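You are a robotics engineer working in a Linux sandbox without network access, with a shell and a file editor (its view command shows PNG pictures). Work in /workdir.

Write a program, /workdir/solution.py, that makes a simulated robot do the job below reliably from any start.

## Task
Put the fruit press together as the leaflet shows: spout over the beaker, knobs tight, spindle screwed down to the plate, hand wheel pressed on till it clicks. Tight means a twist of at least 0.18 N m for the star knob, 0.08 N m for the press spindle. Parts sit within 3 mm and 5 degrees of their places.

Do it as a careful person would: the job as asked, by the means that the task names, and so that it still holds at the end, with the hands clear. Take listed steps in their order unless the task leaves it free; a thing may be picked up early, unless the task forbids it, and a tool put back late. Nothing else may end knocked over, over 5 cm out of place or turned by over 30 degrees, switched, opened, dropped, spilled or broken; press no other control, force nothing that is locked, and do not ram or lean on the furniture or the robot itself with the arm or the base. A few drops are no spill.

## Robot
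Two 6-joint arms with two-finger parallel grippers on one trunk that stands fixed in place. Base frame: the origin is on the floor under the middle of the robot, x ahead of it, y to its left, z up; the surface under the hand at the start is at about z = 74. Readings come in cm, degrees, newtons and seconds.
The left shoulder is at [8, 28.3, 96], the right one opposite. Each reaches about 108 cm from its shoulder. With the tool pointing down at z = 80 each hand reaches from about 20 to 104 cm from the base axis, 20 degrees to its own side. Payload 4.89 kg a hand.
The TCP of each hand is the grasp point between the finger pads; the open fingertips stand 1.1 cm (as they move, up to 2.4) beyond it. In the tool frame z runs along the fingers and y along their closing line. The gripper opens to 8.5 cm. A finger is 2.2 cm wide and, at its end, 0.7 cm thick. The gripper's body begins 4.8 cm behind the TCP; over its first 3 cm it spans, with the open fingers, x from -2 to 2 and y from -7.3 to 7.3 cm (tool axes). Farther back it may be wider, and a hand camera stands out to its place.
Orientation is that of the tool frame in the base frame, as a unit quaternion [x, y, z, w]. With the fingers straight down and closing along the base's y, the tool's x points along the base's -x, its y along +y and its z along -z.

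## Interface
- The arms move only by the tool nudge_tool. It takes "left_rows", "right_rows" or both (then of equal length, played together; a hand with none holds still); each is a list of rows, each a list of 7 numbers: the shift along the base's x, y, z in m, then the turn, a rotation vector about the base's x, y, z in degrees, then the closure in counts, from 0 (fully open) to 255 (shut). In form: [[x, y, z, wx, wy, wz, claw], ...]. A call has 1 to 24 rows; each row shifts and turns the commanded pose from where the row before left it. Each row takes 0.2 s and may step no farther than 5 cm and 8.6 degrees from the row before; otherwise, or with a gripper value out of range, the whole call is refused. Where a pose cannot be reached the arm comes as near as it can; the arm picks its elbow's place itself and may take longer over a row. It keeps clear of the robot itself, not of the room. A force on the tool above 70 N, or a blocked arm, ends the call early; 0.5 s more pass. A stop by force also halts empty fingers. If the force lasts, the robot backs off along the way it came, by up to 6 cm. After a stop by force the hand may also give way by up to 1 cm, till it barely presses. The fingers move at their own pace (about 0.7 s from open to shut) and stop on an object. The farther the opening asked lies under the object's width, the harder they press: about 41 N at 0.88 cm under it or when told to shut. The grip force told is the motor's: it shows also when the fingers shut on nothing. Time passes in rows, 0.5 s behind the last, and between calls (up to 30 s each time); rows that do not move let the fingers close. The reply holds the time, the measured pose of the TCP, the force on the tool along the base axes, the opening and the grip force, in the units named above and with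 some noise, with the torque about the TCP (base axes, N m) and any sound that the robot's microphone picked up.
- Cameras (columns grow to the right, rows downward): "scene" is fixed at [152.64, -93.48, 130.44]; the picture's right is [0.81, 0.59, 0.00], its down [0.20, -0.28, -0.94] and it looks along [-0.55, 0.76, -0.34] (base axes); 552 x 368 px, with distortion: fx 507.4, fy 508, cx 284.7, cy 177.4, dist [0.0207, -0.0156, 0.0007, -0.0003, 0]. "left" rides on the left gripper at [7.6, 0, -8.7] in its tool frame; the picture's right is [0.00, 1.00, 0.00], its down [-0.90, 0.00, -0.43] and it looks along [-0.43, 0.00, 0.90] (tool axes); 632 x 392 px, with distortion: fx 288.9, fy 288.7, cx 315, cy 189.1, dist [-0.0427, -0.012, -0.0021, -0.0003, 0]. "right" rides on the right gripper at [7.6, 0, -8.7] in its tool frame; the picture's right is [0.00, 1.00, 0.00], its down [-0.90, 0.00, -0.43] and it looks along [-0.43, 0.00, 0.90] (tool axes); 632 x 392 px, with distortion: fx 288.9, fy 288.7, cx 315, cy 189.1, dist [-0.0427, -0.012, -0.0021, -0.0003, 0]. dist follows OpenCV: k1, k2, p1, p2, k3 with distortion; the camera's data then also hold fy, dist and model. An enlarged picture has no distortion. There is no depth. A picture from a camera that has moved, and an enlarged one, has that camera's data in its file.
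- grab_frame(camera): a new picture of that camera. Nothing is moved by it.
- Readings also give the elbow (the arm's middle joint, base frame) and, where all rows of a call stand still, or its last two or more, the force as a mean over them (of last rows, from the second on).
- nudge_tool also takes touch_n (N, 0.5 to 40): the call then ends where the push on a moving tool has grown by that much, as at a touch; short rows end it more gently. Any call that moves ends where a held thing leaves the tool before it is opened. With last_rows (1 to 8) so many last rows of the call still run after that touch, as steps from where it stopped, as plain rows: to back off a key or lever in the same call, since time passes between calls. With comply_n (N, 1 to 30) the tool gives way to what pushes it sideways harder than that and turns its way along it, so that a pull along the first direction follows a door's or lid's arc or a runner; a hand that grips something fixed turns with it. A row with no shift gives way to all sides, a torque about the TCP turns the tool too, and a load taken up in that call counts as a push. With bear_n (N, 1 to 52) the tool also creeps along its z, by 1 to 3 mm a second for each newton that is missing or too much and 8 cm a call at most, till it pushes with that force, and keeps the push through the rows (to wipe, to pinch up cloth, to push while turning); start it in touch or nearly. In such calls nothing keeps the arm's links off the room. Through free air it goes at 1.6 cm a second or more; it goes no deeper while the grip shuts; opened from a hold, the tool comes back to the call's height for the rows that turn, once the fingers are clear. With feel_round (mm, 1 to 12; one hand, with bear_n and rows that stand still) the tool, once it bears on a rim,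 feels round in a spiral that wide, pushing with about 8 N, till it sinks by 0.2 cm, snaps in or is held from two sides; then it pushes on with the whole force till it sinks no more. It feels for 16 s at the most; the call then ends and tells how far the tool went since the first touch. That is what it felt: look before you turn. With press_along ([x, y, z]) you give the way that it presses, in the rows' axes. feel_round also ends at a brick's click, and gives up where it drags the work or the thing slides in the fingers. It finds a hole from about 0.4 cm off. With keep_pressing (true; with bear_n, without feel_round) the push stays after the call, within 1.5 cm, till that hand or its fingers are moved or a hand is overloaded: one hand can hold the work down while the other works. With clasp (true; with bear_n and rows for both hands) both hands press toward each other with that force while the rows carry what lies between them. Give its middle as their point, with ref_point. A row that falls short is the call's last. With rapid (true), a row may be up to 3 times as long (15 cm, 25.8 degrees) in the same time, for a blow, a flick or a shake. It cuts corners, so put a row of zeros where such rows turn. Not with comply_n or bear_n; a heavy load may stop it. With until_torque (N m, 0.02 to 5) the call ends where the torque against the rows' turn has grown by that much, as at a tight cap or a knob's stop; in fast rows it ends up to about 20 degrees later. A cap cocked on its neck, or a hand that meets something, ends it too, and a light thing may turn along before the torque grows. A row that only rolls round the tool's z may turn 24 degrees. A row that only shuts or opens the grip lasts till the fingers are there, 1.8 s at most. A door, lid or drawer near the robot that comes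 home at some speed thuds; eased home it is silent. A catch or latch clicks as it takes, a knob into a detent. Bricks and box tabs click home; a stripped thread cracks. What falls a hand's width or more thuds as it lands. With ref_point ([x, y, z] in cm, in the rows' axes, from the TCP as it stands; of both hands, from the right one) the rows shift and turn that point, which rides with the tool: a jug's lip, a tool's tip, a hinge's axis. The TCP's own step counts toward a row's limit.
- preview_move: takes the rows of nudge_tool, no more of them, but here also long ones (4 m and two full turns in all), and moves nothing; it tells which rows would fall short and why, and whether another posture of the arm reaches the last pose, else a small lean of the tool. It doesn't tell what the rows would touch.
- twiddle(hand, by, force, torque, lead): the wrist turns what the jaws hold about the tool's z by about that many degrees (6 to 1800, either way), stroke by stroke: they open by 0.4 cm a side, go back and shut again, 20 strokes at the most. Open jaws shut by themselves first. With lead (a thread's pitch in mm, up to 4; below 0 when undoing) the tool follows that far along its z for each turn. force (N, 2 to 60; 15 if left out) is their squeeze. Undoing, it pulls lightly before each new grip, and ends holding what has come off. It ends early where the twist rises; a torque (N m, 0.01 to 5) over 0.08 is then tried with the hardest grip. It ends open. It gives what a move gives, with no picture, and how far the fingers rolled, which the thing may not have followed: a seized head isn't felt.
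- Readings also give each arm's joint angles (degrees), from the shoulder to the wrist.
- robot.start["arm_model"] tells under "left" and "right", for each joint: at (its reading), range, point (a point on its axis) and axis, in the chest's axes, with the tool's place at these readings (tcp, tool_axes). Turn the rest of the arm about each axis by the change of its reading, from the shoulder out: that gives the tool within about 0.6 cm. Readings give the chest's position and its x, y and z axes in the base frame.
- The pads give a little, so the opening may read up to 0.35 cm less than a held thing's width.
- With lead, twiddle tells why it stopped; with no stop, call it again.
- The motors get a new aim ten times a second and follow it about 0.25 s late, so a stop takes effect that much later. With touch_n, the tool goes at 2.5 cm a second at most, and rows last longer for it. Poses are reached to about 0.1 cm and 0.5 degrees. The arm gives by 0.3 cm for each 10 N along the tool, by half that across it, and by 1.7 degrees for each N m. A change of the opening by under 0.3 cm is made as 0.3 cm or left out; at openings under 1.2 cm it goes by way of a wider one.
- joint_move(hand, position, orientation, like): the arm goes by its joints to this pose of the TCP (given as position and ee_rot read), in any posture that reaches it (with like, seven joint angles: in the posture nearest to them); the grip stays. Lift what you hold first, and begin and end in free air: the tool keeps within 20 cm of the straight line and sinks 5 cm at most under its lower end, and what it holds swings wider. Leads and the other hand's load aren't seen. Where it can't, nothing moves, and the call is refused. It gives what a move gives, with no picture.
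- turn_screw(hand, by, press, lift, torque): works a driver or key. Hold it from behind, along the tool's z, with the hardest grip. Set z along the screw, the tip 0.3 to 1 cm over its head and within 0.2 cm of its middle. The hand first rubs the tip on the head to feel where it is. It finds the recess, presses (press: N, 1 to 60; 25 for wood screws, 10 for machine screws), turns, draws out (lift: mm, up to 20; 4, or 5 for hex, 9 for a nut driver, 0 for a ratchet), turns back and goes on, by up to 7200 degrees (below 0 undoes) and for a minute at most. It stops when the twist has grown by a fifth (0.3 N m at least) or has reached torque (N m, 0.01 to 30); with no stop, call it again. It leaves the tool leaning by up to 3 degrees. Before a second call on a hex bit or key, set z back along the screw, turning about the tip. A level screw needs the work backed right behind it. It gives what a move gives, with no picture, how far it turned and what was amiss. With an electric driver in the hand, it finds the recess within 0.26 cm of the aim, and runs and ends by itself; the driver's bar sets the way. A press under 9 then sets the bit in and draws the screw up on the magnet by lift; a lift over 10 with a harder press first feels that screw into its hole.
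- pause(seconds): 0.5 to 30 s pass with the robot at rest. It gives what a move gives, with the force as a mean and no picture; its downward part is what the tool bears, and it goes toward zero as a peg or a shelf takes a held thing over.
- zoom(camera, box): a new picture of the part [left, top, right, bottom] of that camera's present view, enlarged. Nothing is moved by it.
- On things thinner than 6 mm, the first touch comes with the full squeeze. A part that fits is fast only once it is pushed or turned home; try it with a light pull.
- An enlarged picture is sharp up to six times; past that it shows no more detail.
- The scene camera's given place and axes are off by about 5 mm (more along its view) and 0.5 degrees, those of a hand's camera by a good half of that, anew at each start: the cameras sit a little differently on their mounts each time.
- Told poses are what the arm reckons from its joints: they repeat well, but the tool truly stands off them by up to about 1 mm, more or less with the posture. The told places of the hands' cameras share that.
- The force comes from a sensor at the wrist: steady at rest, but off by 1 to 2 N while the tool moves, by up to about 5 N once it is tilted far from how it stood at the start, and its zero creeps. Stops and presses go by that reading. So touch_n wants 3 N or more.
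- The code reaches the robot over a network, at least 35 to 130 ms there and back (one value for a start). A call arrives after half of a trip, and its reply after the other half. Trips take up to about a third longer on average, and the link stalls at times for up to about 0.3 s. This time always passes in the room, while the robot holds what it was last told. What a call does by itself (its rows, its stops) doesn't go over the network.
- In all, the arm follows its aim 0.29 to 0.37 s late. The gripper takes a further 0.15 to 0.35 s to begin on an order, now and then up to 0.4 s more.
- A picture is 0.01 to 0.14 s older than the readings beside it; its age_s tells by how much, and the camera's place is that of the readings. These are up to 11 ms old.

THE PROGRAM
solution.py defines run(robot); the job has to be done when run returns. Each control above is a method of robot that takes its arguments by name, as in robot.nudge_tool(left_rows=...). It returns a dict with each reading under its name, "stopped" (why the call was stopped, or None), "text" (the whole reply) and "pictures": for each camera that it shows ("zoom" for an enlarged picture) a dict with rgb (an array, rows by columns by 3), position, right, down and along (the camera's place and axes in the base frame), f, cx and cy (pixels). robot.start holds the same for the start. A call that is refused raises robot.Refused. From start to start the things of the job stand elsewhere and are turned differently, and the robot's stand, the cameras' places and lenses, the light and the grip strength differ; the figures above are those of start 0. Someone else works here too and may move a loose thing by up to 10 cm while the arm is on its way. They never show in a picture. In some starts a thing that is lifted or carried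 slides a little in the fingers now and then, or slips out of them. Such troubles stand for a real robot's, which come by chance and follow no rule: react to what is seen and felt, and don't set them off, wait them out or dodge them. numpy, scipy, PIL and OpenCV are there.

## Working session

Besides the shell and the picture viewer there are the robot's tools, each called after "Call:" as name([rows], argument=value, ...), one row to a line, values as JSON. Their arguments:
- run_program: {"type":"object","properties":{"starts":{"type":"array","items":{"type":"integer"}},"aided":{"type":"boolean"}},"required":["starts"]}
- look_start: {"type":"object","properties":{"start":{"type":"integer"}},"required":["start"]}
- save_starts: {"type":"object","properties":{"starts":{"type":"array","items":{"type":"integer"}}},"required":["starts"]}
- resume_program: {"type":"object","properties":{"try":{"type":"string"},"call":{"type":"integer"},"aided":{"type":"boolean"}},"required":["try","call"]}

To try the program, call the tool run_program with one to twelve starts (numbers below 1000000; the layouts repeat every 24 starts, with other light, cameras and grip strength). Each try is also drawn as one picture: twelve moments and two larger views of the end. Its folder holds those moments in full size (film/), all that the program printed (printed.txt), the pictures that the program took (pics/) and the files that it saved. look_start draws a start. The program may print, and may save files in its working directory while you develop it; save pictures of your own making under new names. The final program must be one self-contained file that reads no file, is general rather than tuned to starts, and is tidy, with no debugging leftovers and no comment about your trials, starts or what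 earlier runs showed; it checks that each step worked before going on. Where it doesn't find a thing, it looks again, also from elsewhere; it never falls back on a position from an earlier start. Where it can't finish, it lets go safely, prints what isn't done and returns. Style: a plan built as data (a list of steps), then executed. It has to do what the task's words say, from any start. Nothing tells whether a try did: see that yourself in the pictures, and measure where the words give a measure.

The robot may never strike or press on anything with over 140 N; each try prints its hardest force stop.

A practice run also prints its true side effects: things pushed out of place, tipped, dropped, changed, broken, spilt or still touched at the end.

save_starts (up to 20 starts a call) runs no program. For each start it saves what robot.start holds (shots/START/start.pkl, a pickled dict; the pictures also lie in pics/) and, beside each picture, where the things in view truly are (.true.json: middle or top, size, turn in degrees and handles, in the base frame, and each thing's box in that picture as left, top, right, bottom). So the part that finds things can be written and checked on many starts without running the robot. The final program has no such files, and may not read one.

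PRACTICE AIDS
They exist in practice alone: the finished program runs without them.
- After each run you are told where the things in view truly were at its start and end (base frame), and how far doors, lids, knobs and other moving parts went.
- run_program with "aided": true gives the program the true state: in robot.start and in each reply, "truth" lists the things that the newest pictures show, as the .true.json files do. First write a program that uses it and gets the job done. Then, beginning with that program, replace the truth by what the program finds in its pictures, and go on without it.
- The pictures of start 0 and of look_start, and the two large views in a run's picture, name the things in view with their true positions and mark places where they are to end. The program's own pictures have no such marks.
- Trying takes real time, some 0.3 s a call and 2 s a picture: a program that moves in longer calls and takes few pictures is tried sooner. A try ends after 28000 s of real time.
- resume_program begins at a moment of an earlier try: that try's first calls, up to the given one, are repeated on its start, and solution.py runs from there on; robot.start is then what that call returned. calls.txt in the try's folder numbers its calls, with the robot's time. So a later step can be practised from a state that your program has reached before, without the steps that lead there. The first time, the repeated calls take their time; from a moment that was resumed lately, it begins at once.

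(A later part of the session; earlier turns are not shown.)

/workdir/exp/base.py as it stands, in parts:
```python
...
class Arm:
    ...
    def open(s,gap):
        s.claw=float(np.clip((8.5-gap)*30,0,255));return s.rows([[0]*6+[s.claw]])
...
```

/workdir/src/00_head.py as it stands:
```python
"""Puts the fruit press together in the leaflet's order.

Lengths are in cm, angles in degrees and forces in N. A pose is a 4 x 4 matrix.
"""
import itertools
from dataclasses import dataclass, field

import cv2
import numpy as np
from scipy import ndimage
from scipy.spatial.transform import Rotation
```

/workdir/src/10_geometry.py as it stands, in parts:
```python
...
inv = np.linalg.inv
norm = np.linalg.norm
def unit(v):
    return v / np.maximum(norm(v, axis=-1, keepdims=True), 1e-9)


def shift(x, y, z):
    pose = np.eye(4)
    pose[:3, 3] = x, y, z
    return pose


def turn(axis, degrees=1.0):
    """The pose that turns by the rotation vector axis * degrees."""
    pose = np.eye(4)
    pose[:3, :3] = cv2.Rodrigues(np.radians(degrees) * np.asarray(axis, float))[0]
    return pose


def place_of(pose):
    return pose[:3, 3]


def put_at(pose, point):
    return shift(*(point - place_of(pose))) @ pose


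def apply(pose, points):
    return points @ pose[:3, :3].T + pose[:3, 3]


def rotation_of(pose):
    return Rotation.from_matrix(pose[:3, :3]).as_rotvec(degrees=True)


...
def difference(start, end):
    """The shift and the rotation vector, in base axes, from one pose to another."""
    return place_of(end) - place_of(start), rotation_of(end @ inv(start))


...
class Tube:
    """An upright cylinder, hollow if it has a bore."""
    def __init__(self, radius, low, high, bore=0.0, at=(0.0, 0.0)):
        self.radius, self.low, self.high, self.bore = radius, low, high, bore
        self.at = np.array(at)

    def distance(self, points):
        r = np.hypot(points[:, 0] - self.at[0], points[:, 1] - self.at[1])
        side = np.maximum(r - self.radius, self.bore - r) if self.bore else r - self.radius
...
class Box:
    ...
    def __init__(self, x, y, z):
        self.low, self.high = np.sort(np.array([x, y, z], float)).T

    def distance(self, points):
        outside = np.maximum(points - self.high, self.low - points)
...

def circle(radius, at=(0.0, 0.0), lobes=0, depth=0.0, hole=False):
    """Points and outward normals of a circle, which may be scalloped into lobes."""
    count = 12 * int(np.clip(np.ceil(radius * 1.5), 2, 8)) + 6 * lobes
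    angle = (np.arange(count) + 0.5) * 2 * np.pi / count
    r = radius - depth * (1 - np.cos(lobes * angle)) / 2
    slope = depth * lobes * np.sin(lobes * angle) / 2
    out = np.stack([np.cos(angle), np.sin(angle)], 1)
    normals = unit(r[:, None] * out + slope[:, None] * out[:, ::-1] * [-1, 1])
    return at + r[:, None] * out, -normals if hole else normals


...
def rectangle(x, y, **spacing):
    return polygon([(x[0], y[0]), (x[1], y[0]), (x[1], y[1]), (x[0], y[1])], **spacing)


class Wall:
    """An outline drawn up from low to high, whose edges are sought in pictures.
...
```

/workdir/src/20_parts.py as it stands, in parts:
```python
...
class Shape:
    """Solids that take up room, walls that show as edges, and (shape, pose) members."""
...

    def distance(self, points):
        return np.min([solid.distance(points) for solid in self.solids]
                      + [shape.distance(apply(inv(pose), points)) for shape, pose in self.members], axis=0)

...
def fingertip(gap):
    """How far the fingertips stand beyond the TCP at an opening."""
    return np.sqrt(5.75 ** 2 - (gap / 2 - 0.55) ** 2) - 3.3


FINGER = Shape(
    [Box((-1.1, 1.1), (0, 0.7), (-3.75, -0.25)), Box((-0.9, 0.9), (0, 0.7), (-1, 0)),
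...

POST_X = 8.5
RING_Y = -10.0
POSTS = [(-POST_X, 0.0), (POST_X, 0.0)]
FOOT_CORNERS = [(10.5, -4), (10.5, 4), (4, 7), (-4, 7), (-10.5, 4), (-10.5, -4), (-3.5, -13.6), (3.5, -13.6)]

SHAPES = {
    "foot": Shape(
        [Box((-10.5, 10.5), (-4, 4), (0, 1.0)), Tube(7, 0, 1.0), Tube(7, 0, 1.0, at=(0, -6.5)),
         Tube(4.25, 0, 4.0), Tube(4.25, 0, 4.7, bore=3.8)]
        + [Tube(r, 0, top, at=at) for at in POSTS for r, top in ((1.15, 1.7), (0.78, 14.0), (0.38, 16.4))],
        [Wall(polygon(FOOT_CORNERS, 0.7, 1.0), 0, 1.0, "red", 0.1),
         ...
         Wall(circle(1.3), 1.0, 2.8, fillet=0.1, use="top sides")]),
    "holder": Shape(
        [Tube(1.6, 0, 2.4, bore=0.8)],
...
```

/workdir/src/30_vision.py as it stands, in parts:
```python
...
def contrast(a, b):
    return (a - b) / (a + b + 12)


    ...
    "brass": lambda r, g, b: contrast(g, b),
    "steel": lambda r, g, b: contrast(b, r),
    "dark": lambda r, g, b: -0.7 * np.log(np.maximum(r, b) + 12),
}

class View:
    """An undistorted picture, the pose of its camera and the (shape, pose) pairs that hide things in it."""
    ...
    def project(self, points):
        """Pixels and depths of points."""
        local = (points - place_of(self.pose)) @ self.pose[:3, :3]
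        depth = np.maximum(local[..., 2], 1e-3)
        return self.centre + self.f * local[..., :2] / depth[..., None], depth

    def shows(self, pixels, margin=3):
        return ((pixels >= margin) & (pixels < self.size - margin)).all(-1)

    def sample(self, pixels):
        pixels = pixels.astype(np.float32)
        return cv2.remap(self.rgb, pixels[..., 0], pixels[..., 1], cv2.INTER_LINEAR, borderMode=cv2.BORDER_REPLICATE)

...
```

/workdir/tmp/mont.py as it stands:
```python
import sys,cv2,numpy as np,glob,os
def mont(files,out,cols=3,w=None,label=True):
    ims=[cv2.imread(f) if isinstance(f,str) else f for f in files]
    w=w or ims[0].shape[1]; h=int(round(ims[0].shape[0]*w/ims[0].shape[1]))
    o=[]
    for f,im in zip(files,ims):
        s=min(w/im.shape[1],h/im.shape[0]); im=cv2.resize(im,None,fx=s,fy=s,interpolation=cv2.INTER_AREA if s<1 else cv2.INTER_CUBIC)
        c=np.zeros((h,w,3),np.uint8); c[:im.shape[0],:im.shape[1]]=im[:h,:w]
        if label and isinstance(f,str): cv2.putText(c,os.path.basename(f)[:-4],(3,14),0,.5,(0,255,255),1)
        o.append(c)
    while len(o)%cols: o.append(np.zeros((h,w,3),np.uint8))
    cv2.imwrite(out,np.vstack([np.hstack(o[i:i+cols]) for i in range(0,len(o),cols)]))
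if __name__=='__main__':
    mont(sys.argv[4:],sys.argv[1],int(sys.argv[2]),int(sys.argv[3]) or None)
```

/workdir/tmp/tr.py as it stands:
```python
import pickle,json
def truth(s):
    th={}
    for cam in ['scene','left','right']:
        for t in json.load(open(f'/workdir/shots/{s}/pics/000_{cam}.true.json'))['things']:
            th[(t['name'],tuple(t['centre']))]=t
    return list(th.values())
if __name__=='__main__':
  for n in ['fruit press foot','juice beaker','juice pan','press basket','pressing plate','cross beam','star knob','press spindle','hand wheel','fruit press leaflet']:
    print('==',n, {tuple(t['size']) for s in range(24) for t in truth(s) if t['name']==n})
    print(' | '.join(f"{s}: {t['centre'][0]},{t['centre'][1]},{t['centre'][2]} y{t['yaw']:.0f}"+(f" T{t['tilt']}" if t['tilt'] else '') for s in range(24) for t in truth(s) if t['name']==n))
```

```bash
cd /workdir; ls runs/003_start1 runs/004_start22 runs/005_start23 runs/003_start1/pics | head -70; cat tmp/bundle.py
```

```text
runs/003_start1:
pics

runs/003_start1/pics:
000_left.json
000_left.png
000_right.json
000_right.png
000_scene.json
000_scene.png

runs/004_start22:
calls.txt
film
film.png
pics
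printed.txt
solution.py

runs/005_start23:
calls.txt
film
film.png
pics
printed.txt
solution.py
from dev import *
def bundle(objs,obs,reaches,verbose=True,fixdims=False,init=None):
    """objs: name->[shape,pose]; obs: list of (view,cam,station,names)"""
    mounts={c:(init[c].copy() if init else np.zeros(6)) for _,c,_,_ in obs};st={s:np.zeros(6) for _,_,s,_ in obs};acc={}
    idx={};sig=[]
    def col(k,s):
        if k not in idx: idx[k]=len(sig);sig.append(s)
        return idx[k]
    def setv(v,c,s,dm=np.zeros(6),ds=np.zeros(6)):
        m=mounts[c]+dm;v.pose=stepped(v.told,st[s]+ds)@shift(*m[:3])@turn(m[3:])
    for reach in reaches:
        rows=[]
        for v,c,s,names in obs:
            for n in names:
                shape,pose=objs[n];setv(v,c,s)
                t=Trace(v,shape,pose,reach,[o for k,o in objs.items() if k!=n and 'board' not in k])
                if len(t.points)<5: continue
                e=t.errors(pose);J={}
                for i,d in enumerate(np.eye(6)*1e-3):
                    setv(v,c,s,dm=d);J[col(('m',c,i),.4)]=(t.errors(pose)-e)/1e-3
                for i,d in enumerate(np.eye(6)*1e-3):
                    setv(v,c,s,ds=d);J[col(('s',s,i),.12)]=(t.errors(pose)-e)/1e-3
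                setv(v,c,s)
                for i in (0,1,5): J[col(('p',n,i),3)]=(t.errors(stepped(pose,np.eye(6)[i]*1e-3))-e)/1e-3
                P=t.points.copy()
                for i,w in enumerate(shape.walls):
                    m=t.walls==w
                    if not m.any() or fixdims: continue
                    near=np.argmin(norm(P[:,None,:2]-w.points[None,:,:2],axis=2),1)
                    def dd(d):
                        t.points=P+1e-3*d;return (t.errors(pose)-e)/1e-3*m
                    top=P[:,2]>(w.low+w.high)/2
                    J[col(('w',n,i,0),.2)]=dd(w.normals[near]);J[col(('w',n,i,1),.2)]=dd(Z)*~top;J[col(('w',n,i,2),.2)]=dd(Z)*top
                    if norm(w.points.mean(0))>3:
                        J[col(('w',n,i,3),.2)]=dd(X);J[col(('w',n,i,4),.2)]=dd(Y)
                rows.append((J,e,t.strength))
        H=np.diag(1/np.array(sig)**2);g=np.zeros(len(sig))
        for k,i in idx.items():
            g[i]=H[i,i]*(mounts[k[1]][k[2]] if k[0]=='m' else st[k[1]][k[2]] if k[0]=='s' else acc.get(k,0) if k[0]=='w' else 0)
        for J,e,s in rows:
            w=np.sqrt(s)/(1+(e/(reach/2))**2)/(1.5*reach);A=np.array(list(J.values())).T*w[:,None];I=list(J)
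            H[np.ix_(I,I)]+=A.T@A;g[I]+=A.T@(e*w)
        x=-np.linalg.solve(H,g)
        for k,i in idx.items():
            if k[0]=='m': mounts[k[1]][k[2]]+=x[i]
            elif k[0]=='s': st[k[1]][k[2]]+=x[i]
            elif k[0]=='p': objs[k[1]][1]=stepped(objs[k[1]][1],np.eye(6)[k[2]]*x[i])
            else:
                w=objs[k[1]][0].walls[k[2]];acc[k]=acc.get(k,0)+x[i]
                if k[3]==0: w.points=w.points+x[i]*w.normals
                elif k[3]==1: w.low+=x[i]
                elif k[3]==2: w.high+=x[i]
                else: w.points=w.points+x[i]*np.eye(3)[k[3]-3]
    for v,c,s,_ in obs: setv(v,c,s)
    if verbose:

        print('med',np.median(np.abs(np.concatenate([r[1] for r in rows]))),mounts,'station sd',np.std(list(st.values()),axis=0))
        for n,(shape,pose) in objs.items():
            print(n,desc(pose))
            if not fixdims:
              for i,w in enumerate(shape.walls):
                c=w.points.mean(0);print('   ',i,'r %.3f (dr %.3f) low %.3f high %.3f'%(norm(w.points-c,axis=1).max(),acc.get(('w',n,i,0),0),w.low,w.high),c[:2] if norm(c)>3 else '')
    return mounts
```

```bash
cd /workdir; cat > src/40_arm.py <<'E'

# ---------------------------------------------------------------- the arms' build

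SHOULDER = np.array([6.0, 42.0, 96.0])
UPPER_ARM, FOREARM, WRIST_ASIDE, WRIST_LINK, TOOL_LENGTH = 42.5, 39.2, 13.4, 10.0, 24.2
JOINT_LOW, JOINT_HIGH = np.array([(-60, 100), (-60, 105), (14, 155), (-60, 265), (10, 170), (-170, 170)], float).T
DOWN = np.diag([-1.0, 1.0, -1.0, 1.0])
CAMERA = shift(7.6, 0, -8.7) @ turn(Y, -25.55) @ turn(Z, 90)


def mirrored(poses, side):
    """The poses as the left arm has them, for side 1 (left) or -1 (right), and back."""
    mirror = np.diag([1.0, side, 1.0, 1.0])
    return mirror @ poses @ mirror


def joints_for(poses, side):
    """The joint angles for a stack of tool poses; NaN where the arm falls short."""
    poses = mirrored(poses, side)
    x, y, z = (poses[:, :3, 3] - TOOL_LENGTH * poses[:, :3, 2] - SHOULDER).T
    out = np.sqrt(np.maximum(x * x + y * y - WRIST_ASIDE ** 2, 1))
    heading = np.arctan2(y, x) + np.arctan2(WRIST_ASIDE, out)
    wrist = Rotation.from_rotvec(-heading[:, None] * Z).as_matrix() @ (poses @ DOWN)[:, :3, :3]
    nod, roll = np.arctan2(wrist[:, 0, 2], wrist[:, 2, 2]), np.arctan2(wrist[:, 1, 0], wrist[:, 1, 1])
    sway = np.arccos(np.clip(wrist[:, 1, 2], -1, 1))
    out, z = out - WRIST_LINK * np.cos(nod), z + WRIST_LINK * np.sin(nod)
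    elbow = np.arccos(np.clip((out ** 2 + z ** 2 - UPPER_ARM ** 2 - FOREARM ** 2) / (2 * UPPER_ARM * FOREARM), -1, 1))
    lift = np.arctan2(out, z) - np.arctan2(FOREARM * np.sin(elbow), UPPER_ARM + FOREARM * np.cos(elbow))
    joints = np.degrees(np.stack([-heading, lift, elbow, lift + elbow - nod, sway, roll], 1))
    joints[((joints < JOINT_LOW) | (joints > JOINT_HIGH)).any(1)] = np.nan
    return joints


def arm_at(joints, side):
    """For a stack of joint angles: the tool poses, and the centres and radii of balls that cover the links."""
    swivel, lift, elbow, bend, sway, roll = np.radians(joints).T

    def link(length, angle):
        return length * np.stack([np.sin(angle), 0 * angle, np.cos(angle)], 1)

    nod = lift + elbow - bend
    heading = Rotation.from_rotvec(-swivel[:, None] * Z).as_matrix()
    hand = Rotation.from_euler("YXZ", np.stack([nod, sway - np.pi / 2, roll], 1)).as_matrix() @ DOWN[:3, :3]
    crook = link(UPPER_ARM, lift)
    cuff = crook + link(FOREARM, lift + elbow)
    aside = -WRIST_ASIDE * Y
    wrist = cuff + aside + link(WRIST_LINK, nod + np.pi / 2)
    stretches = [(crook / 2 + aside, crook + aside, 5.6, 6), (crook + aside, crook, 5.8, 4), (crook, cuff, 4.2, 14),
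                 (cuff + 1.5 * Y, cuff + 1.1 * aside, 4.6, 6), (cuff + aside, wrist, 4.6, 4),
                 (wrist - 2 * hand[:, :, 2], wrist + 9 * hand[:, :, 2], 4.4, 4)]
    centres = np.concatenate([np.linspace(a, b, count, axis=1) for a, b, _, count in stretches], 1)
    radii = np.concatenate([np.full(count, radius) for _, _, radius, count in stretches])
    poses = np.tile(np.eye(4), (len(joints), 1, 1))
    poses[:, :3, :3] = heading @ hand
    poses[:, :3, 3] = SHOULDER + np.einsum("nij,nj->ni", heading, wrist + TOOL_LENGTH * hand[:, :, 2])
    return mirrored(poses, side), (SHOULDER + centres @ heading.transpose(0, 2, 1)) * [1, side, 1], radii


def hand_balls(gap):
    """Balls that cover a hand, in the tool frame: x, y, z, radius and the room each would like round it."""
    face, tip = gap / 2, fingertip(gap)
    finger = [(x, face + y, tip - z, 0.12, 0.4) for x in (-1, 0, 1) for y in (0.1, 0.6) for z in (0.1, 0.8, 1.7, 2.7, 3.7)]
    finger += [(x, face + 1.1, tip - z, 0.45, 0.4) for x in (-0.6, 0.6) for z in (1.3, 2.3, 3.3)]
    finger += [(x, face + y, tip - z, 1.1, 0.6) for x in (-1, 1) for y, z in ((1.4, 4.7), (2.8, 5.2))]
    finger += [(0, y, -6.8, 2.3, 1) for y in (0.9, 3.1, 5.2)]
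    body = [(0, 0, z, 4.4, 1.5) for z in (-10.5, -13)] + [(4.5, 0, -13, 3, 1.5), (8.3, 0, -10.2, 3.5, 1.5)]
    return np.concatenate([finger, np.multiply(finger, [1, -1, 1, 1, 1]), body])


def gripper(gap):
    """A hand as it hides things in pictures, in the tool frame."""
    finger = Shape([Box((-1.2, 1.2), (0, 0.7), (-3.8, 0.05)), Box((-1.2, 1.2), (0.5, 1.6), (-5, -0.6)),
                    Box((-2, 2), (0.1, 4.5), (-9, -4.1))])
    pose = shift(0, gap / 2, fingertip(gap))
    return Shape([Box((-2, 2), (-4, 4), (-8, -6.5)), Tube(4.2, -28, -7.5), Box((4, 11), (-2.6, 2.6), (-14, -9.6))],
                 members=[(finger, pose), (finger, turn(Z, 180) @ pose)])


def carried(poses, points):
    """Where points of the tool frame lie for each of a stack of tool poses."""
    return points @ poses[:, :3, :3].transpose(0, 2, 1) + poses[:, None, :3, 3]
E
python3 - <<'E'
import sys; sys.path.insert(0,'/workdir/tmp')
from dev import *
for run in ['006_start23','007_start9','011_start9']:
  z=pickle.load(open(f'/workdir/runs/{run}/shots.pkl','rb'))
  for s in z[::6]:
    if s['cam']=='scene': continue
    side=1 if s['cam']=='left' else -1
    q=joints_for(s['T'][None],side)
    P=arm_at(np.nan_to_num(q),side)[0][0]
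    print(q[0]-np.delete(s['q'],2),abs(P-s['T']).max().round(5), place_of(inv(s['T']@CAMERA)@View(s['pic']).told), rotation_of(inv(s['T']@CAMERA)@View(s['pic']).told))
E
```

```text
[ 0.014  0.03  -0.049 -0.031 -0.034 -0.026] 0.0 [-0.051 -0.077  0.039] [ 0.024  0.02  -0.06 ]
[nan nan nan nan nan nan] 83.37 [-0.06  -0.061  0.04 ] [0.047 0.02  0.08 ]
[-0.056 -0.054  0.065  0.076 -0.015 -0.003] 0.0 [ 0.17  -0.06  -0.026] [ 0.111 -0.017  0.04 ]
[ 0.043 -0.073  0.094  0.195  0.073  0.028] 0.0 [ 0.13  -0.036 -0.052] [0.134 0.037 0.054]
[-0.042  0.008 -0.01  -0.002  0.     0.058] 0.0 [-0.07  -0.022  0.045] [ 0.082  0.01  -0.004]
[ 0.     0.052  0.023 -0.031 -0.058  0.   ] 0.0 [ 0.05  -0.149 -0.076] [ 0.07   0.047 -0.074]
[ 0.029 -0.093  0.051  0.075 -0.018  0.056] 0.0 [-0.041  0.023  0.068] [ 0.155 -0.01  -0.036]
[-0.017 -0.003  0.047  0.022 -0.006  0.063] 0.0 [-0.037 -0.056  0.017] [0.065 0.026 0.011]
[0.057 0.014 0.001 0.023 0.069 0.089] 0.0 [-0.011 -0.043  0.04 ] [ 0.136 -0.021 -0.026]
[-0.015  0.036  0.049  0.103  0.032 -0.019] 0.0 [-0.044 -0.03   0.035] [0.155 0.009 0.055]
[ 0.054  0.07   0.011 -0.029 -0.051  0.05 ] 0.0 [ 0.099 -0.108  0.005] [ 0.077  0.093 -0.043]
[ 0.023  0.066 -0.044 -0.06  -0.028 -0.044] 0.0 [0.102 0.062 0.022] [ 0.055 -0.027 -0.041]
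[-0.028 -0.048  0.094  0.065  0.018 -0.067] 0.0 [0.097 0.051 0.015] [-0.097  0.08  -0.028]
[ 0.035 -0.007  0.006 -0.049  0.    -0.002] 0.0 [ 0.049 -0.151 -0.017] [ 0.111  0.183 -0.059]
[0.052 0.035 0.003 0.067 0.01  0.076] 0.0 [-0.105 -0.042 -0.008] [ 0.192 -0.023 -0.218]
[ 0.006  0.     0.009 -0.03  -0.012 -0.048] 0.0 [ 0.1   -0.092 -0.128] [ 0.194 -0.037 -0.067]
[nan nan nan nan nan nan] 85.81 [ 0.121 -0.086 -0.081] [ 0.105 -0.021  0.078]
[ 0.041 -0.001  0.003 -0.025  0.002  0.066] 0.0 [ 0.084 -0.121 -0.07 ] [ 0.061  0.092 -0.005]
[ 0.029  0.048 -0.058 -0.11  -0.072 -0.009] 0.0 [ 0.081 -0.158 -0.046] [0.024 0.033 0.012]
```

```bash
cd /workdir; ls runs/008_start9/*.png runs/011_start9/*.png | xargs -n1 basename | tr '\n' ' '; python3 tmp/mont.py tmp/m.png 3 600 runs/008_start9/s*pre_pan.png runs/008_start9/s*held_pan.png runs/008_start9/s*set_pan.png runs/008_start9/s*hov_basket.png runs/011_start9/s*hov_spindle.png runs/011_start9/s*pre_wheel.png runs/011_start9/s*hov_wheel.png runs/009_start9/s*hov_knob.png runs/009_start9/s*hovf_beam.png
```

```text
film.png s00_pre_beaker.png s01_held_beaker.png s02_hov_beaker.png s03_hovf_beaker.png s04_set_beaker.png s05_pre_pan.png s06_held_pan.png s07_hov_pan.png s08_hovf_pan.png s09_set_pan.png s10_pre_basket.png s11_held_basket.png s12_hov_basket.png s13_hovf_basket.png s14_set_basket.png s15_pre_plate.png s16_held_plate.png s17_hov_plate.png s18_hovf_plate.png s19_set_plate.png s20_pre_beam.png s21_held_beam.png s22_hov_beam.png s23_hovf_beam.png s24_set_beam.png s25_pre_knob.png s26_held_knob.png s27_hov_knob.png s28_hovf_knob.png film.png s00_set_knob.png s01_pre_spindle.png s02_held_spindle.png s03_hov_spindle.png s04_hovf_spindle.png s05_set_spindle.png s06_pre_wheel.png s07_held_wheel.png s08_hov_wheel.png s09_hovf_wheel.png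 s10_set_wheel.png 
```

View /workdir/tmp/m.png

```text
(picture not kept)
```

```bash
cd /workdir; cat > src/45_hand.py <<'E'

# ---------------------------------------------------------------- moving a hand

WIDE_OPEN = 8.5
ROW_SHIFT, ROW_TURN, ROW_ROLL, ROWS_A_CALL = 4.0, 8.0, 23.5, 24
NO_LOAD = np.zeros((0, 5))


class Trouble(Exception):
    """Something did not go as it should."""


def clearance(points, obstacles):
    """How far each point is from the nearest of the (shape, pose) obstacles, up to 12 cm."""
    distance = np.full(len(points), 12.0)
    for shape, pose in obstacles:
        local = apply(inv(pose), points)
        near = np.flatnonzero(np.einsum("ij,ij->i", local, local) < (shape.extent + 12) ** 2)
        distance[near] = np.minimum(distance[near], shape.distance(local[near]))
    return distance


def room(joints, side, balls, obstacles, extra=0.0):
    """For each set of joint angles, the least share of the room that a ball would like; below 0 it touches."""
    poses, links, radii = arm_at(joints, side)
    points = np.concatenate([carried(poses, balls[:, :3]), links], 1)
    free = clearance(points.reshape(-1, 3), obstacles).reshape(points.shape[:2]) - np.r_[balls[:, 3], radii]
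    return np.min(free / (np.r_[balls[:, 4], np.full(len(radii), 2.5)] + extra), axis=1, initial=1)


def raised(pose, side, height):
    """Joint angles that have the tool this high over a pose, drawn in as far as the reach needs."""
    inward = unit((SHOULDER * [1, side, 1] - place_of(pose)) * [1, 1, 0])
    rise = max(0.0, height - pose[2, 3]) * Z
    joints = joints_for(np.array([shift(*(rise + pull * inward)) @ pose for pull in np.arange(30)]), side)
    return joints[np.argmax(np.isfinite(joints[:, 0]))]


def stages(nodes, side):
    """Joint angles, half a row apart, on the way through the nodes."""
    way = [nodes[0][None]]
    for start, end in zip(nodes, nodes[1:]):
        poses = arm_at(np.linspace(start, end, 9), side)[0]
        moves = [difference(a, b) for a, b in zip(poses, poses[1:])]
        rows = int(np.ceil(8 * max(max(norm(d) / ROW_SHIFT, norm(w) / ROW_TURN) for d, w in moves) - 1e-3))
        way.append(np.linspace(start, end, 2 * rows + 1)[1:])
    return np.concatenate(way)


class Hand:
    """One arm with its gripper and camera, and what it read last."""

    def __init__(self, robot, name, side):
        self.robot, self.name, self.side = robot, name, side
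        self.read(robot.start)
        self.asked = self.gap
        self.mount = np.eye(4)
        self.lens = View(robot.grab_frame(camera=name)["pictures"][name])

    def read(self, reply):
        """Takes over a reply's readings and tells why it stopped, if it did."""
        self.pose = shift(*reply[self.name + "_position"])
        self.pose[:3, :3] = Rotation.from_quat(reply[self.name + "_ee_rot"]).as_matrix()
        self.joints = np.delete(reply[self.name + "_joint angles"], 2)
        self.gap = reply[self.name + "_finger_gap"]
        self.force = np.array(reply.get(self.name + "_mean force", reply[self.name + "_wrist_force"]))
        self.torque = np.array(reply[self.name + "_ft_torque"])
        self.heard = str(reply.get("heard") or "")
        return reply["stopped"]

    def rows(self, moves):
        claw = float(np.clip((WIDE_OPEN - self.asked) * 30, 0, 255))
        return {self.name + "_rows": [[*map(float, np.r_[np.divide(d, 100), w]), claw] for d, w in moves]}

    def play(self, moves, **options):
        """Plays (shift, turn) rows and tells why they stopped, if they did."""
        for first in range(0, len(moves), ROWS_A_CALL):
            stopped = self.read(self.robot.nudge_tool(**self.rows(moves[first:first + ROWS_A_CALL]), **options))
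            if stopped:
                return stopped
        return None

    def rest(self, rows=2, **options):
        return self.play([(0 * Z, 0 * Z)] * rows, **options)

    def open_to(self, gap):
        self.asked = min(gap, WIDE_OPEN)
        return self.rest(1)

    def straight(self, goal, pace=1.0, **options):
        """Moves on a straight line, by pace cm a row."""
        way, rotation = difference(self.pose, goal)
        count = max(1, int(np.ceil(max(norm(way) / pace, norm(rotation) / 4))))
        return self.play([(way / count, rotation / count)] * count, **options)

    def routes(self, goal, obstacles, load):
        """Ways to the goal that touch nothing, as tool poses a row apart, the best first."""
        balls = np.concatenate([hand_balls(max(self.gap, self.asked)), load])
        start, end = self.joints, joints_for(goal[None], self.side)[0]
        drawn_in = raised(shift(50, 30 * self.side, 0) @ DOWN, self.side, TABLE + 46)
        choices = [[start, end]] if norm(place_of(goal) - place_of(self.pose)) < 12 else []
        for height in TABLE + np.array([15, 21, 27, 33, 41, 50]):
            up, over = raised(self.pose, self.side, height), raised(goal, self.side, height)
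            choices += [[start, up, over, end]] + [[start, up, drawn_in, over, end]] * (height in TABLE + np.array([21, 33]))
        found = []
        for nodes in choices:
            if np.isfinite(end).all():
                joints = stages([node for node in nodes if np.isfinite(node).all()], self.side)
                share = room(joints, self.side, balls, obstacles, extra=2.5)
                if share.min() > min(0, share[0] - 0.03, share[-1] - 0.03):
                    found.append((len(joints) + 40 * ((1 - share) ** 2).sum(), joints))
        return [arm_at(joints[::2], self.side)[0] for _, joints in sorted(found, key=lambda route: route[0])]

    def travel(self, goal, obstacles, load=NO_LOAD):
        """Goes to the goal through free air and comes to rest there."""
        for poses in self.routes(goal, obstacles, load):
            poses = [self.pose, *poses[1:-1], goal]
            sparse = poses[:-1:len(poses) // (ROWS_A_CALL - 1) + 1] + [goal]
            preview = self.robot.preview_move(**self.rows([difference(a, b) for a, b in zip(sparse, sparse[1:])]))
            self.preview = preview
            stopped = self.play([difference(a, b) for a, b in zip(poses, poses[1:] + [goal])])
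            way, rotation = difference(self.pose, goal)
            if stopped or norm(way) > 1 or norm(rotation) > 3:
                raise Trouble(f"the {self.name} hand did not arrive ({stopped or 'it fell short'})")
            return
        raise Trouble(f"the {self.name} hand has no free way")

    def solid(self):
        """The arm and hand as an obstacle."""
        _, links, radii = arm_at(self.joints[None], self.side)
        arm = Balls(apply(inv(self.pose), links[0]), radii)
        return Shape([arm], members=[(gripper(self.gap), np.eye(4))]), self.pose

    def picture(self, point=None, radius=0.0):
        """A view of all that the camera sees, or an enlarged one of a ball round the point."""
        box = np.r_[0, 0, self.lens.size]
        if point is not None:
            self.lens.pose = self.pose @ CAMERA
            box = self.lens.frame(point, radius)
        reply = self.robot.zoom(camera=self.name, box=[int(edge) for edge in box])
        return View(reply["pictures"]["zoom"], self.mount, [(gripper(self.gap), self.pose)])
E
python3 - <<'E'
import re
p='/workdir/src/10_geometry.py'; s=open(p).read()
s=s.replace('''        self.at = np.array(at)

''','''        self.at = np.array(at)
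        self.extent = np.hypot(norm(at) + radius, max(-low, high))

''')
s=s.replace('''        self.low, self.high = np.sort(np.array([x, y, z], float)).T
''','''        self.low, self.high = np.sort(np.array([x, y, z], float)).T
        self.extent = norm(np.maximum(-self.low, self.high))
''')
s=s.replace('''def circle(radius''','''class Balls:
    """Several balls."""

    def __init__(self, centres, radii):
        self.centres, self.radii = centres, radii
        self.extent = (norm(centres, axis=1) + radii).max()

    def distance(self, points):
        return (cdist(points, self.centres) - self.radii).min(1)

    def blocks(self, points, rays):
        toward = self.centres - points[:, None]
        along = np.clip((toward * rays[:, None]).sum(2) / (rays * rays).sum(1)[:, None], 0, 1)
        return (norm(toward - along[..., None] * rays[:, None], axis=2) < self.radii).any(1)


def circle(radius''')
open(p,'w').write(s)
p='/workdir/src/00_head.py'; s=open(p).read()
s=s.replace("from scipy.spatial.transform","from scipy.spatial.distance import cdist\nfrom scipy.spatial.transform")
open(p,'w').write(s)
p='/workdir/src/20_parts.py'; s=open(p).read()
s=s.replace('''    def distance(self, points):
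        return np.min([solid''','''    @property
    def extent(self):
        return max([solid.extent for solid in self.solids]
                   + [shape.extent + norm(place_of(pose)) for shape, pose in self.members])

    def distance(self, points):
        return np.min([solid''')
a=s.index('FINGER = Shape('); b=s.index('POST_X = 8.5')
s=s[:a]+'TABLE = 74.0\nBOARD = 0.8\n'+s[b:]
open(p,'w').write(s)
p='/workdir/src/30_vision.py'; s=open(p).read()
s=s.replace('''    def shows(self''','''    def frame(self, point, radius):
        """The box in the picture round a ball."""
        pixel, depth = self.project(point)
        half = self.f * radius / depth
        pixel = np.clip(pixel, 20, self.size - 20)
        return np.r_[np.maximum(pixel - half, 0), np.minimum(pixel + half, self.size)]

    def shows(self''')
open(p,'w').write(s)
E
python3 - <<'E'
import sys; sys.path.insert(0,'/workdir/tmp')
from dev import *
from tr import truth
# batten / holder / leaflet geometry from start pictures
def undist(p):
    K=np.array([[p['f'],0,p['cx']],[0,p['fy'],p['cy']],[0,0,1]]);K2=K.copy();K2[1,1]=p['f']
    return dict(p,rgb=cv2.undistort(p['rgb'],K,np.array(p['dist']),None,K2))
def rect(v,pose,xs,ys,sc):
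    gx,gy=np.meshgrid(np.arange(xs[0],xs[1],1/sc),np.arange(ys[1],ys[0],-1/sc))
    P=apply(pose,np.stack([gx,gy,0*gx],-1));im=np.clip(v.sample(v.project(P)[0]),0,255).astype(np.uint8)[...,::-1].copy()
    for x in range(int(np.ceil(xs[0]/5))*5,int(xs[1]),5):
        for y in range(int(np.ceil(ys[0]/5))*5,int(ys[1]),5): cv2.drawMarker(im,(int((x-xs[0])*sc),int((ys[1]-y)*sc)),(0,255,0) if x or y else (255,0,255),0,7)
    return im
ims=[]
d=pickle.load(open('/workdir/shots/14/start.pkl','rb'));t=[t for t in truth(14) if t['name']=='press beam board'][0]
ims.append(rect(View(undist(d['pictures']['left'])),shift(*t['centre'][:2],75.6)@turn(Z,t['yaw']),(-14,14),(-18,18),12))
for s in (4,10):
    d=pickle.load(open(f'/workdir/shots/{s}/start.pkl','rb'));t=[t for t in truth(s) if 'leaflet' in t['name']][0]
    ims.append(rect(View(undist(d['pictures']['scene'])),shift(*t['centre'][:2],74)@turn(Z,t['yaw'])@shift(0,-9.6,0)@turn(X,90-27.2),(-24,24),(-3,33),12))
cv2.imwrite('/workdir/tmp/m.png',np.hstack(ims))
E
```

```text
(no output)
```

View /workdir/tmp/m.png

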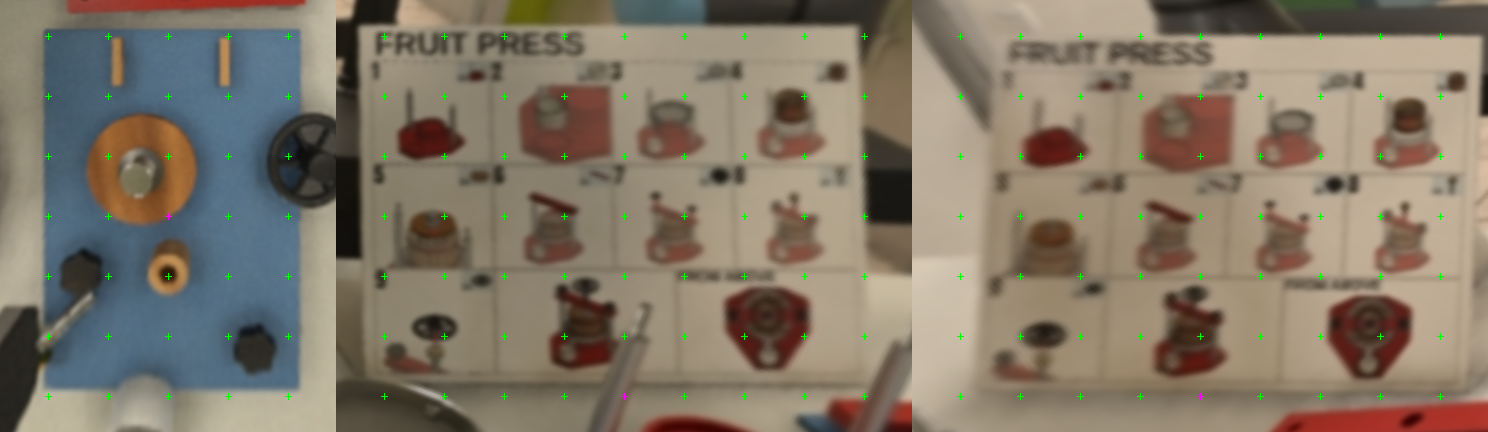

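```bash
cd /workdir; python3 - <<'E'
p='/workdir/src/20_parts.py'; s=open(p).read()
a=s.index('    "holder": Shape(')
s=s[:a]+'''    "wide board": Shape(
        [Box((-11, 11), (-15.5, 15.5), (0, BOARD)), Tube(1.6, 0, 3.2, bore=0.8, at=HOLDER)]
        + [Box((x - 0.4, x + 0.4), (10.8, 14.8), (0, 1.6)) for x in (-4.5, 4.5)],
        [Wall(rectangle((-11, 11), (-15.5, 15.5), step=1.0), 0, BOARD, "blue", use="top bottom"),
         Wall(circle(1.6, HOLDER), BOARD, 3.2, "wood", 0.1), Wall(circle(0.82, HOLDER, hole=True), BOARD, 3.2, use="top")]),
    "narrow board": Shape(
        [Box((-7.5, 7.5), (-15.5, 15.5), (0, BOARD))],
        [Wall(rectangle((-7.5, 7.5), (-15.5, 15.5), step=1.0), 0, BOARD, "blue", use="top bottom")]),
    "leaflet": Shape(
        [Box((-21, 21), (0, 10), (0, 18))], members=[(Shape([Box((-21.5, 21.5), (0, 30), (-1, 0.5))]), LEAFLET_FACE)]),
}
'''
s=s.replace("FOOT_CORNERS =","HOLDER = (0.0, -4.0)\nLEAFLET_FACE = shift(0, -9.6, 0) @ turn(X, 62.8)\nFOOT_CORNERS =")
open(p,'w').write(s)
p='/workdir/src/30_vision.py'; s=open(p).read()
s=s.replace('''    "steel": lambda r, g, b: contrast(b, r),
''','''    "steel": lambda r, g, b: contrast(b, r),
    "blue": lambda r, g, b: contrast(b, r),
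''')
open(p,'w').write(s)
E
cat > exp/collect.py <<'E'

LOOKOUT = shift(7.6, 0, -8.7) @ turn(Y, -15)
ROOM = Shape([Box((-99, 200), (-99, 99), (0, TABLE)), Box((-99, 200), (62, 99), (0, 104)), Box((-99, 200), (-99, -62), (0, 104)),
              Box((-20, 22), (-25, 25), (0, 104))])

def gazing(point, distance, bearing, slant, roll):
    return shift(*point) @ turn(Z, bearing) @ turn(Y, slant) @ turn(Z, roll) @ shift(0, 0, distance) @ DOWN @ inv(LOOKOUT)

import pickle,time
np.set_printoptions(precision=2,suppress=True,linewidth=200)
LOG=open('log.txt','w')
def log(*a): print(*a,file=LOG,flush=True)
NAMES={'fruit press foot':'foot','juice beaker':'beaker','juice pan':'pan','press basket':'basket','pressing plate':'plate','cross beam':'beam','star knob':'knob','press spindle':'spindle','hand wheel':'wheel','fruit press leaflet':'leaflet','press beam board':'wide board','press basket board':'narrow board'}
class Spy:
    def __init__(s,robot): s.r=robot;s.start=robot.start;s.truth={};s.note(robot.start)
    def note(s,r):
        for t in r.get('truth') or []:
            if t['name'] in NAMES and not any(k[0]==t['name'] and norm(np.subtract(k[1],t['centre']))<1 for k in s.truth): s.truth[(t['name'],tuple(t['centre']))]=t
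    def __getattr__(s,n):
        def f(**k):
            r=getattr(s.r,n)(**k);s.note(r);s.last=r;return r
        return f
def run(robot):
    t0=time.time()
    robot=Spy(robot);shots=[]
    hands=[Hand(robot,'left',1),Hand(robot,'right',-1)]
    def snap(h,tag,*a):
        h.picture(*a);shots.append(dict(tag=tag,cam=h.name,pic=robot.last['pictures']['zoom'],T=h.pose,gap=h.gap,q=h.joints,other=(hands[h is hands[0]].pose,hands[h is hands[0]].joints)))
    def things():
        out=[]
        for t in robot.truth.values():
            n=NAMES[t['name']];p=shift(*t['centre'][:2],t['foot_top_z'][0])@turn(Z,t['yaw'])@shift(0,{'foot':3.3,'pan':1.6}.get(n,0),0)
            out.append((n,p,t))
        return out
    def obs(h): return [(ROOM,np.eye(4)),hands[h is hands[0]].solid()]+[(SHAPES[n],p) for n,p,_ in things()]
    for h in hands: h.straight(put_at(h.pose,np.r_[place_of(h.pose)[:2],118]),4)
    for h in hands:
        h.travel(mirrored(shift(68,44,132)@turn(X,-8)@turn(Z,-90)@DOWN@shift(-7.6,0,8.7),h.side),obs(h))
    for h in hands:
        for k,p in enumerate([shift(68,44,132)@turn(X,-8)@turn(Z,-90),shift(68,2,132)@turn(X,8)@turn(Z,90)]):
            h.travel(mirrored(p@DOWN@shift(-7.6,0,8.7),h.side),obs(h));log(h.preview['text'][:300], list(h.preview))
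            snap(h,f'survey{k}')
            for x in (47,90): snap(h,f'tile{k}',np.array([x,23*h.side,TABLE]),24)
        h.travel(mirrored(gazing([75,0,88],58,125,56,180),h.side),obs(h));snap(h,'watch')
    r=robot.zoom(camera='scene',box=[0,0,552,368]);shots.append(dict(tag='scene',cam='scene',pic=r['pictures']['zoom']))
    def look(h,point,radius,count,tag,distance):
        combos=list(itertools.product(range(0,360,30),(12,25,38),range(0,360,45)))
        poses=np.array([gazing(point,distance,*c) for c in combos]);J=joints_for(poses,h.side);ok=np.isfinite(J[:,0]);poses,J=poses[ok],J[ok]
        share=room(J,h.side,hand_balls(WIDE_OPEN),obs(h),2.5)
        eyes=carried(poses,place_of(CAMERA)[None])[:,0];ways=unit(eyes-point)
        tall=Shape(members=[(SHAPES[n],p) for n,p,_ in things() if n in('leaflet','foot','basket') and n!=tag])
        cost=np.where(share>0.3,30*(1-share),np.inf)+60*tall.blocks(np.tile(point,(len(eyes),1)),eyes)
        for k in range(count):
            i=np.argmin(cost+np.abs(J-h.joints).max(1)/8)
            h.travel(poses[i],obs(h));snap(h,tag,point,radius);log(tag,h.name,robot.last.get('clock'),J[i],ways[i],share[i].round(2),h.preview['text'][:150])
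            cost=cost+60*np.exp(-(norm(ways-ways[i],axis=1)/0.55)**2)
            if count>2: cost=cost+60*np.exp(-((J[:,5]-J[i,5])/80)**2)
    foot=[p for n,p,_ in things() if n=='foot'][0]
    for h in hands:
        look(h,apply(foot,np.array([0,-2,4])),14,5,'foot',34)
        for n,p,t in things():
            if n in ('foot','leaflet') or 'board' in n or np.sign(p[1,3])!=h.side: continue
            look(h,np.array(t['centre'])+np.random.uniform(-1,1,3)*[1,1,0],11 if n in('beam','pan') else 8,2,n,28)
        h.travel(mirrored(gazing([75,0,88],58,125,56,180),h.side),obs(h))
    for s in shots: s['pic']=dict(s['pic'],rgb=cv2.imencode('.png',s['pic']['rgb'])[1])
    pickle.dump(dict(shots=shots,truth=list(robot.truth.values())),open('data.pkl','wb'))
    print('real',time.time()-t0,t0)
E
cat src/*.py exp/collect.py > solution.py
```

```text
(no output)
```

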